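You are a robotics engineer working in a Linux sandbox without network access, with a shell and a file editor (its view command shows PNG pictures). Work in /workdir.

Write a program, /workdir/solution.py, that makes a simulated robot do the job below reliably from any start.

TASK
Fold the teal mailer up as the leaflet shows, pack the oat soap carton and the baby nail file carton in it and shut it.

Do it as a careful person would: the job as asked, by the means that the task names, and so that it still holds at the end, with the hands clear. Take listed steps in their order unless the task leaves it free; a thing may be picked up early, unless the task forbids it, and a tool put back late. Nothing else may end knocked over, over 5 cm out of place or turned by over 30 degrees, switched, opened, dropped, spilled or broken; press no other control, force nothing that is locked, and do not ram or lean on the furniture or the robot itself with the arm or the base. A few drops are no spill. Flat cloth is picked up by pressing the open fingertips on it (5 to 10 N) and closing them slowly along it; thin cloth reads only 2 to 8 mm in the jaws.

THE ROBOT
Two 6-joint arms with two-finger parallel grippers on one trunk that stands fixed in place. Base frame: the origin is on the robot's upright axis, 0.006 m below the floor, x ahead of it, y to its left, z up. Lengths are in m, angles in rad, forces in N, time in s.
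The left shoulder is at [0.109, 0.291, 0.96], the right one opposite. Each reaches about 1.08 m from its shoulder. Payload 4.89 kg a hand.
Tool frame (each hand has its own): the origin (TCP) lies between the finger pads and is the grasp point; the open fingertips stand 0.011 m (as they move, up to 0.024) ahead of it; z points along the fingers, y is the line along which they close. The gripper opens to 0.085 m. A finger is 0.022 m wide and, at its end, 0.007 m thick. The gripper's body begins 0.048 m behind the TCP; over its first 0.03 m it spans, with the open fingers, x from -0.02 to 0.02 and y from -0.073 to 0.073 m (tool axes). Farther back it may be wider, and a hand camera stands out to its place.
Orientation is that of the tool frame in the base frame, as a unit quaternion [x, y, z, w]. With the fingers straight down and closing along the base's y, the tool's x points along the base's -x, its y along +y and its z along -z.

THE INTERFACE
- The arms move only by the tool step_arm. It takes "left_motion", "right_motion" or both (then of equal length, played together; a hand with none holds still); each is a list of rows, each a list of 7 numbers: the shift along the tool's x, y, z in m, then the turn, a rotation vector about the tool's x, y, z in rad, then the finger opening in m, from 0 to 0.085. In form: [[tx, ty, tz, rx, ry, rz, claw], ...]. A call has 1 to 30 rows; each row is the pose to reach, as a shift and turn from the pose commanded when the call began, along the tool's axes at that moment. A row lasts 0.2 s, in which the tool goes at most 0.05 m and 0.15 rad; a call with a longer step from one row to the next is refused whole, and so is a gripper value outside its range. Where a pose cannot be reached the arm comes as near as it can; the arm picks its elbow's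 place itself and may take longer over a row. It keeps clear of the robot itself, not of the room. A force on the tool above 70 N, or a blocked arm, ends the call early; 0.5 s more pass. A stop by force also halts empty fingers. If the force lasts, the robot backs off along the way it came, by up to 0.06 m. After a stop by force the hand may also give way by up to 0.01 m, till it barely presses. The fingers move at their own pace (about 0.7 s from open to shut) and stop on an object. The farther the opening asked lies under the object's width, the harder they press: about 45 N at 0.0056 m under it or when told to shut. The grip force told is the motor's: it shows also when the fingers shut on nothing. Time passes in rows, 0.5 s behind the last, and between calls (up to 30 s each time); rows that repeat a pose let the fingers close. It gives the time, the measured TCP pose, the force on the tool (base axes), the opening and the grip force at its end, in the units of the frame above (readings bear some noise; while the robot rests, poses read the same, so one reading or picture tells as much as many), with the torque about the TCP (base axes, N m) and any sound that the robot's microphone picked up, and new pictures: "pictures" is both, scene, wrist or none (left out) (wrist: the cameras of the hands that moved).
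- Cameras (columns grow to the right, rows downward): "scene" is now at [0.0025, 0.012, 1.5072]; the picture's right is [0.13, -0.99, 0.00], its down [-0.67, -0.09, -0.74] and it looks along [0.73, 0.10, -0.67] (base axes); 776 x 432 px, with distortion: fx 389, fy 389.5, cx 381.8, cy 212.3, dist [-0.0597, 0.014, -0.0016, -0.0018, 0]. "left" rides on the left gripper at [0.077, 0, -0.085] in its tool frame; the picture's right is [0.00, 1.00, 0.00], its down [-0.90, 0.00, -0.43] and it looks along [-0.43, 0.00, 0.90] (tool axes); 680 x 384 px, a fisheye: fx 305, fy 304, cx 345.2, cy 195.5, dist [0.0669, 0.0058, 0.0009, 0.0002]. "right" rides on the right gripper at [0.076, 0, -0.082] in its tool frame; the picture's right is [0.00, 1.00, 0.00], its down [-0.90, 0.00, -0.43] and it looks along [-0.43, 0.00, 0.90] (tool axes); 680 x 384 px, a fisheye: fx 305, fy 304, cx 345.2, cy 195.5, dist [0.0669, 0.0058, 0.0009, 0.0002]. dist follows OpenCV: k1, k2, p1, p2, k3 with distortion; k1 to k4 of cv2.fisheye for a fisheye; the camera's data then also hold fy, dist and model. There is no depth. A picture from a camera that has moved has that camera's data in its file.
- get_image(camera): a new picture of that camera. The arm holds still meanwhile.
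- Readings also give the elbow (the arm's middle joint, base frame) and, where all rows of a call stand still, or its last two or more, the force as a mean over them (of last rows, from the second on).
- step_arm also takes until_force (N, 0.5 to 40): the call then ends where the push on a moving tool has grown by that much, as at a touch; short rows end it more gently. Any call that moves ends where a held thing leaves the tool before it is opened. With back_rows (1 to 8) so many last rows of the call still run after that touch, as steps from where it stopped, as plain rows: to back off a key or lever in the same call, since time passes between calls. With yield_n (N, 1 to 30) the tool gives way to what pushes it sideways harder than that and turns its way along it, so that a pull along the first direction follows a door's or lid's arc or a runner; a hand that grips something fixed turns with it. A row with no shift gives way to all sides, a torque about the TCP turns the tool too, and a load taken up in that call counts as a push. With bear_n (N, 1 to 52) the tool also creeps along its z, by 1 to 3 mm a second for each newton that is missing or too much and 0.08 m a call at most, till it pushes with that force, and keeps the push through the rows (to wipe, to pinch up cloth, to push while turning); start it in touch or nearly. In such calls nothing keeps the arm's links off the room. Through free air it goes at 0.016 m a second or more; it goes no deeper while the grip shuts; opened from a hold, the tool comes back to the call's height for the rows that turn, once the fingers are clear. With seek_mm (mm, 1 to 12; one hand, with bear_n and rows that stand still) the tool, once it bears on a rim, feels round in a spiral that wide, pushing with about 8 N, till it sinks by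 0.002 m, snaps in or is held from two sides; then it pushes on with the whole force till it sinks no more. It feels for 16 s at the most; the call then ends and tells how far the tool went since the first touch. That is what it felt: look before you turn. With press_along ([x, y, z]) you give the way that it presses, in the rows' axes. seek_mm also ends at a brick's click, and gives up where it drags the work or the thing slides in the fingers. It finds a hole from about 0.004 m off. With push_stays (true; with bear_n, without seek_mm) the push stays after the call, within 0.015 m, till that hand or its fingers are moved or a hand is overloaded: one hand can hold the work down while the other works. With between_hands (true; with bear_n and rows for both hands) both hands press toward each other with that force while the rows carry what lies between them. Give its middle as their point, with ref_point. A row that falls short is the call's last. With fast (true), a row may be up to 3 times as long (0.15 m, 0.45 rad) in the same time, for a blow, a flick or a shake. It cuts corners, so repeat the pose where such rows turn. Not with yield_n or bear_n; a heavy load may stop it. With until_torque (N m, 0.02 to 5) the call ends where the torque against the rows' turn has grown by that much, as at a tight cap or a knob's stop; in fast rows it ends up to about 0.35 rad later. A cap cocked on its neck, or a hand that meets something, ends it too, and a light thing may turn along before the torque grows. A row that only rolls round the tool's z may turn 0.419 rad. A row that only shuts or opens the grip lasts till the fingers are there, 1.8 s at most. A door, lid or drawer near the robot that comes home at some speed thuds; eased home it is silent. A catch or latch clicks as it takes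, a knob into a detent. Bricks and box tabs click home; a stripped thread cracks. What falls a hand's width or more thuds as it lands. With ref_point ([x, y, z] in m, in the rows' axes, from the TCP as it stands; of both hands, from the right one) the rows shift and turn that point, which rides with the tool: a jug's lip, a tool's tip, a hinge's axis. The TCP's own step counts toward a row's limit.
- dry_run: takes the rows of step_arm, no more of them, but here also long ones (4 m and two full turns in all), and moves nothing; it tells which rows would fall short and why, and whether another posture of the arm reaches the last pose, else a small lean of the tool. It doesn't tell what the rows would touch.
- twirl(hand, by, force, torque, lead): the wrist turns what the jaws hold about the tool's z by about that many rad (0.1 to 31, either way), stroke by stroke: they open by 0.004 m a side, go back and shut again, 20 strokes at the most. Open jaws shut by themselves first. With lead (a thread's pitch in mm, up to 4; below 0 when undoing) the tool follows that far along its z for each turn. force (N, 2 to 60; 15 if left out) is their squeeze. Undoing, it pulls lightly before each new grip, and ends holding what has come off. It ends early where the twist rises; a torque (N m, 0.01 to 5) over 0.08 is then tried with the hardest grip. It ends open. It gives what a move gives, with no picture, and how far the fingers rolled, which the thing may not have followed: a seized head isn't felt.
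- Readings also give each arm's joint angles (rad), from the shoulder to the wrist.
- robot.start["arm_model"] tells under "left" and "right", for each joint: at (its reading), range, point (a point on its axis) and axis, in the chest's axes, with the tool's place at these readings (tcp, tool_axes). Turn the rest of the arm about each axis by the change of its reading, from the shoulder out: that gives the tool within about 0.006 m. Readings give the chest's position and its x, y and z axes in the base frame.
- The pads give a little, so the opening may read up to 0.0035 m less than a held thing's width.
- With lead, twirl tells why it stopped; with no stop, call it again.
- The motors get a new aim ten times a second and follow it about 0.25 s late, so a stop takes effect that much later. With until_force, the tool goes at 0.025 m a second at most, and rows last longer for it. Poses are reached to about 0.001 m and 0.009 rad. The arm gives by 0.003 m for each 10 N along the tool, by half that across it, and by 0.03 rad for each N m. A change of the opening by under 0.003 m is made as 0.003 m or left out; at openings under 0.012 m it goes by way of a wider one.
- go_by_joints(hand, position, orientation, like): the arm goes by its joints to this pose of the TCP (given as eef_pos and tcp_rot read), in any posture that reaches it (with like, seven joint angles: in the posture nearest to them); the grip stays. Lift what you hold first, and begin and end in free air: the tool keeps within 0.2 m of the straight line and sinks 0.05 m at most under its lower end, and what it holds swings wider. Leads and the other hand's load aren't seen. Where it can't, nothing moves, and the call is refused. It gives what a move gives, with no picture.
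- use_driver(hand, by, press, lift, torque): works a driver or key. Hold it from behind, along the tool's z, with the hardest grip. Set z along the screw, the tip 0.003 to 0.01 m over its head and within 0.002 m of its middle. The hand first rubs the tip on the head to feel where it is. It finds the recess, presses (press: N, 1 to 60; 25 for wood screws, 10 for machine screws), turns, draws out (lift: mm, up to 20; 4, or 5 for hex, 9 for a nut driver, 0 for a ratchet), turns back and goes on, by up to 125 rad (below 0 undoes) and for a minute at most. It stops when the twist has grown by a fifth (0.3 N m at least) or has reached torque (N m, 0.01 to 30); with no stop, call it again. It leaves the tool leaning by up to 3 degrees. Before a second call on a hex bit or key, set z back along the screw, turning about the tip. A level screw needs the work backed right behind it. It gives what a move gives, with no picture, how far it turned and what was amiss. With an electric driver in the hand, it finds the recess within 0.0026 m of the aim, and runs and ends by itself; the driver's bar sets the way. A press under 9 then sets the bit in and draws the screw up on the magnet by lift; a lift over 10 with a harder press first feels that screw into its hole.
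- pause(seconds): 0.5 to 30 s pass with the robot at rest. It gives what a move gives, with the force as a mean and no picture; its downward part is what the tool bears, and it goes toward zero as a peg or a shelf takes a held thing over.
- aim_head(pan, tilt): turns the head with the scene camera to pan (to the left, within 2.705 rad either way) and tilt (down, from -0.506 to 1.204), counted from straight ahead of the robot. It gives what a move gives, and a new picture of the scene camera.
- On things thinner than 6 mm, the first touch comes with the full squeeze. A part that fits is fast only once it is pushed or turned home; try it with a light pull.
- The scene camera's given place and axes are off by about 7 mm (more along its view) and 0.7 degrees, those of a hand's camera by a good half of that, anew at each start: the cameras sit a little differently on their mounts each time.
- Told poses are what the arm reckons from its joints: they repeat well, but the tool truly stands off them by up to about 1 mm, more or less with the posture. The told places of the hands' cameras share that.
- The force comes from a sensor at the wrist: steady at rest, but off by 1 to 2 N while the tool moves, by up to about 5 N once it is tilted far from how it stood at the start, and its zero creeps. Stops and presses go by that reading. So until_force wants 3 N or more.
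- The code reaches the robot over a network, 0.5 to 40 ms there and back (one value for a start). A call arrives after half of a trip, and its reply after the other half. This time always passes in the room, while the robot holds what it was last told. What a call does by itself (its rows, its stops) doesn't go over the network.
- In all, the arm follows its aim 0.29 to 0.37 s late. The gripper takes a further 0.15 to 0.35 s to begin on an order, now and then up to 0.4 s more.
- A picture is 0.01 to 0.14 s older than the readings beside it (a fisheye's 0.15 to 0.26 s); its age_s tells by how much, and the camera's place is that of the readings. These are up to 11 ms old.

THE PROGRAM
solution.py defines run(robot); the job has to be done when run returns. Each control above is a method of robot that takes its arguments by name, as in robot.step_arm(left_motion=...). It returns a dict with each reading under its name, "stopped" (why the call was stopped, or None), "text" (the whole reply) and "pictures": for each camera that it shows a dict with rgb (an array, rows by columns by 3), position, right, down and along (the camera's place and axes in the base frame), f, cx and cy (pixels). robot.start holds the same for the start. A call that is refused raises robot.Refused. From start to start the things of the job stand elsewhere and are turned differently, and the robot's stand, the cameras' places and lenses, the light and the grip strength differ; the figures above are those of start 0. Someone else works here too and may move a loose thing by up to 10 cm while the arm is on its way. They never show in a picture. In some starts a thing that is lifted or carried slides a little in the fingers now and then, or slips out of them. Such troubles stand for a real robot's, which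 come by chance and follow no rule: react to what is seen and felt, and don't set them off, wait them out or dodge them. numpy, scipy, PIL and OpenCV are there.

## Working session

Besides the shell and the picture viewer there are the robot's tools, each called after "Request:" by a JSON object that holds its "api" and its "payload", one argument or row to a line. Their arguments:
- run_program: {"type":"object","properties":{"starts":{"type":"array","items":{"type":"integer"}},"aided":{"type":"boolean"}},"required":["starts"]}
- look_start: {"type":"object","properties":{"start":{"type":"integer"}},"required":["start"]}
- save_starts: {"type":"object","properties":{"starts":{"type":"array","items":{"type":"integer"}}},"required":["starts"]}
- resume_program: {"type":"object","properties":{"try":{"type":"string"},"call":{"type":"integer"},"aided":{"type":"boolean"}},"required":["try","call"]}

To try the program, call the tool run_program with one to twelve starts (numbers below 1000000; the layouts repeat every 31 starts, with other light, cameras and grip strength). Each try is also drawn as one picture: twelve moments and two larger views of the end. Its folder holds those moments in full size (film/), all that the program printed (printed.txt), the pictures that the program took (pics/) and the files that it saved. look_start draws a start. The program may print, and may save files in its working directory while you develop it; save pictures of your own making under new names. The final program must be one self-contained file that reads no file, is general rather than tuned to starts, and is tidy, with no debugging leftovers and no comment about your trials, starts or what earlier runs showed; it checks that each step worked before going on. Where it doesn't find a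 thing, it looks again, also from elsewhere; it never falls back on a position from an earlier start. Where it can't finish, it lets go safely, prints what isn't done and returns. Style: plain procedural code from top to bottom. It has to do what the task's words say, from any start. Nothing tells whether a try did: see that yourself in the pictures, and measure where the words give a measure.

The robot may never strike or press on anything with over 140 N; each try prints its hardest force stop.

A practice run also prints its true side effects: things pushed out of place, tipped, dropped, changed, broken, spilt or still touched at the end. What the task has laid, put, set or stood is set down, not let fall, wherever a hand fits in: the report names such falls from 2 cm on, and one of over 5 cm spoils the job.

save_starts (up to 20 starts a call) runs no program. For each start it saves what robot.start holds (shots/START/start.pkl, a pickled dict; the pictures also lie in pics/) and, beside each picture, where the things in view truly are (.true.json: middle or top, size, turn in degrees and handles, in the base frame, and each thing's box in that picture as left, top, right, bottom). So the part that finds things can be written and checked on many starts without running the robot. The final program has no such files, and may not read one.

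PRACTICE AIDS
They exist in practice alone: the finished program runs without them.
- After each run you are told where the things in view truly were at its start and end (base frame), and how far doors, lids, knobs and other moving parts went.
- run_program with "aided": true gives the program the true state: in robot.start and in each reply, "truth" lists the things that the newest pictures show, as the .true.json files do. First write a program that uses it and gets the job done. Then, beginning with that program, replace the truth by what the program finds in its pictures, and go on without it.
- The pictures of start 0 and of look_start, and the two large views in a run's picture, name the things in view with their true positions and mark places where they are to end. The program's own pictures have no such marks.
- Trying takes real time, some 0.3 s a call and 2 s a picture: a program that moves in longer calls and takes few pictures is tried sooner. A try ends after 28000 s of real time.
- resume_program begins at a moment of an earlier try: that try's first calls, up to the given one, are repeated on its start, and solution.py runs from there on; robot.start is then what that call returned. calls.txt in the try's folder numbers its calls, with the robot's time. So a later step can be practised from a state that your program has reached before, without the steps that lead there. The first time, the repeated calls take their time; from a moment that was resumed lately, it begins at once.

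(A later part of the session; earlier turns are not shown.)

View /workdir/m710.png

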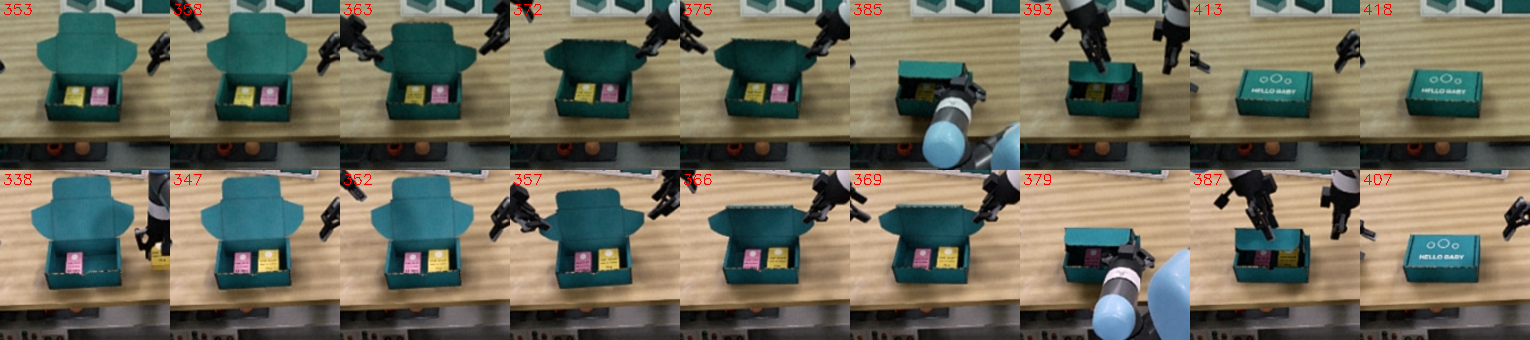

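Request:
{"api": "run_program", "payload": {
  "starts": [627],
  "aided": true
}}

```text
start 627: the program ran to its end; ended at 664 s after 374 calls; force stops 0; side effects: none; picture: runs/098_start627/film.png
truly, at the start (base frame, m): teal mailer middle [0.695, 0.113, 0.744], turned -83.0 degrees; oat soap carton middle [0.799, -0.226, 0.757], turned -106.0 degrees; teal mailer inside top [0.699, 0.114, 0.746], turned -83.0 degrees; baby nail file carton middle [0.772, -0.317, 0.755], turned -106.0 degrees; teal mailer left front ear middle [0.595, 0.217, 0.744], turned to -0.0 degrees (shut 90.0, open 0.0); teal mailer left outer wall middle [0.68, 0.237, 0.744], turned to 0.0 degrees (shut 90.0, open 0.0); teal mailer left wall top middle [0.676, 0.272, 0.744], turned to -0.0 degrees (shut 90.0, open 0.0); teal mailer left inner wall middle [0.672, 0.306, 0.744], turned to -0.0 degrees (shut 90.0, open 0.0); teal mailer front wall middle [0.608, 0.103, 0.744], turned to -0.0 degrees (shut 90.0, open 0.0); teal mailer left back ear middle [0.767, 0.237, 0.744], turned to 0.0 degrees (shut 90.0, open 0.0); teal mailer back wall middle [0.782, 0.124, 0.744], turned to -0.0 degrees (shut 90.0, open 0.0); teal mailer right front ear middle [0.622, -0.011, 0.744], turned to -0.0 degrees (shut 90.0, open 0.0); teal mailer right outer wall middle [0.71, -0.011, 0.744], turned to 0.0 degrees (shut 90.0, open 0.0); teal mailer left lid wing middle [0.856, 0.238, 0.744], turned to 0.0 degrees (shut 90.0, open 0.0); teal mailer lid middle [0.868, 0.134, 0.744], turned to -0.0 degrees (shut 90.0, open 0.0); teal mailer right back ear middle [0.794, 0.009, 0.744], turned to 0.0 degrees (shut 90.0, open 0.0)
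truly, at the end (base frame, m): teal mailer middle [0.652, 0.115, 0.744], turned -92.0 degrees; teal mailer right wall top middle [0.649, 0.024, 0.807], turned to 93.1 degrees (shut 90.0, open 0.0); teal mailer left wall top middle [0.654, 0.205, 0.807], turned to 92.5 degrees (shut 90.0, open 0.0); teal mailer right outer wall middle [0.649, 0.021, 0.776], turned to 89.6 degrees (shut 90.0, open 0.0); teal mailer left outer wall middle [0.655, 0.208, 0.776], turned to 89.6 degrees (shut 90.0, open 0.0); teal mailer right lid wing middle [0.65, 0.032, 0.782], turned to 87.9 degrees (shut 90.0, open 0.0); teal mailer right inner wall middle [0.649, 0.028, 0.776], turned to 87.3 degrees (shut 90.0, open 0.0); teal mailer left inner wall middle [0.654, 0.201, 0.776], turned to 86.9 degrees (shut 90.0, open 0.0); teal mailer lid middle [0.652, 0.115, 0.805], turned to 91.3 degrees (shut 90.0, open 0.0); teal mailer front wall middle [0.595, 0.116, 0.775], turned to 89.3 degrees (shut 90.0, open 0.0); gift tray middle [0.785, -0.271, 0.747], turned -106.0 degrees
truly, parts that move: teal mailer left front ear turns from 90 (shut) to 0 (open) degrees: -0 at the start, -0 to 144 on the way, 89.5 at the end; teal mailer left outer wall turns from 90 (shut) to 0 (open) degrees: 0 at the start, 0 to 90.5 on the way, 89.6 at the end; teal mailer left wall top turns from 90 (shut) to 0 (open) degrees: -0 at the start, -0.2 to 93.9 on the way, 92.5 at the end; teal mailer left inner wall turns from 90 (shut) to 0 (open) degrees: -0 at the start, -0 to 140.5 on the way, 86.9 at the end; teal mailer front wall turns from 90 (shut) to 0 (open) degrees: -0 at the start, -0 to 128.8 on the way, 89.3 at the end; teal mailer left back ear turns from 90 (shut) to 0 (open) degrees: 0 at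 the start, 0 to 143.8 on the way, 89.5 at the end; teal mailer back wall turns from 90 (shut) to 0 (open) degrees: -0 at the start, -0 to 132.1 on the way, 91.1 at the end; teal mailer right front ear turns from 90 (shut) to 0 (open) degrees: -0 at the start, -0 to 142.2 on the way, 89.5 at the end
The mailer is folded, packed and shut.
```

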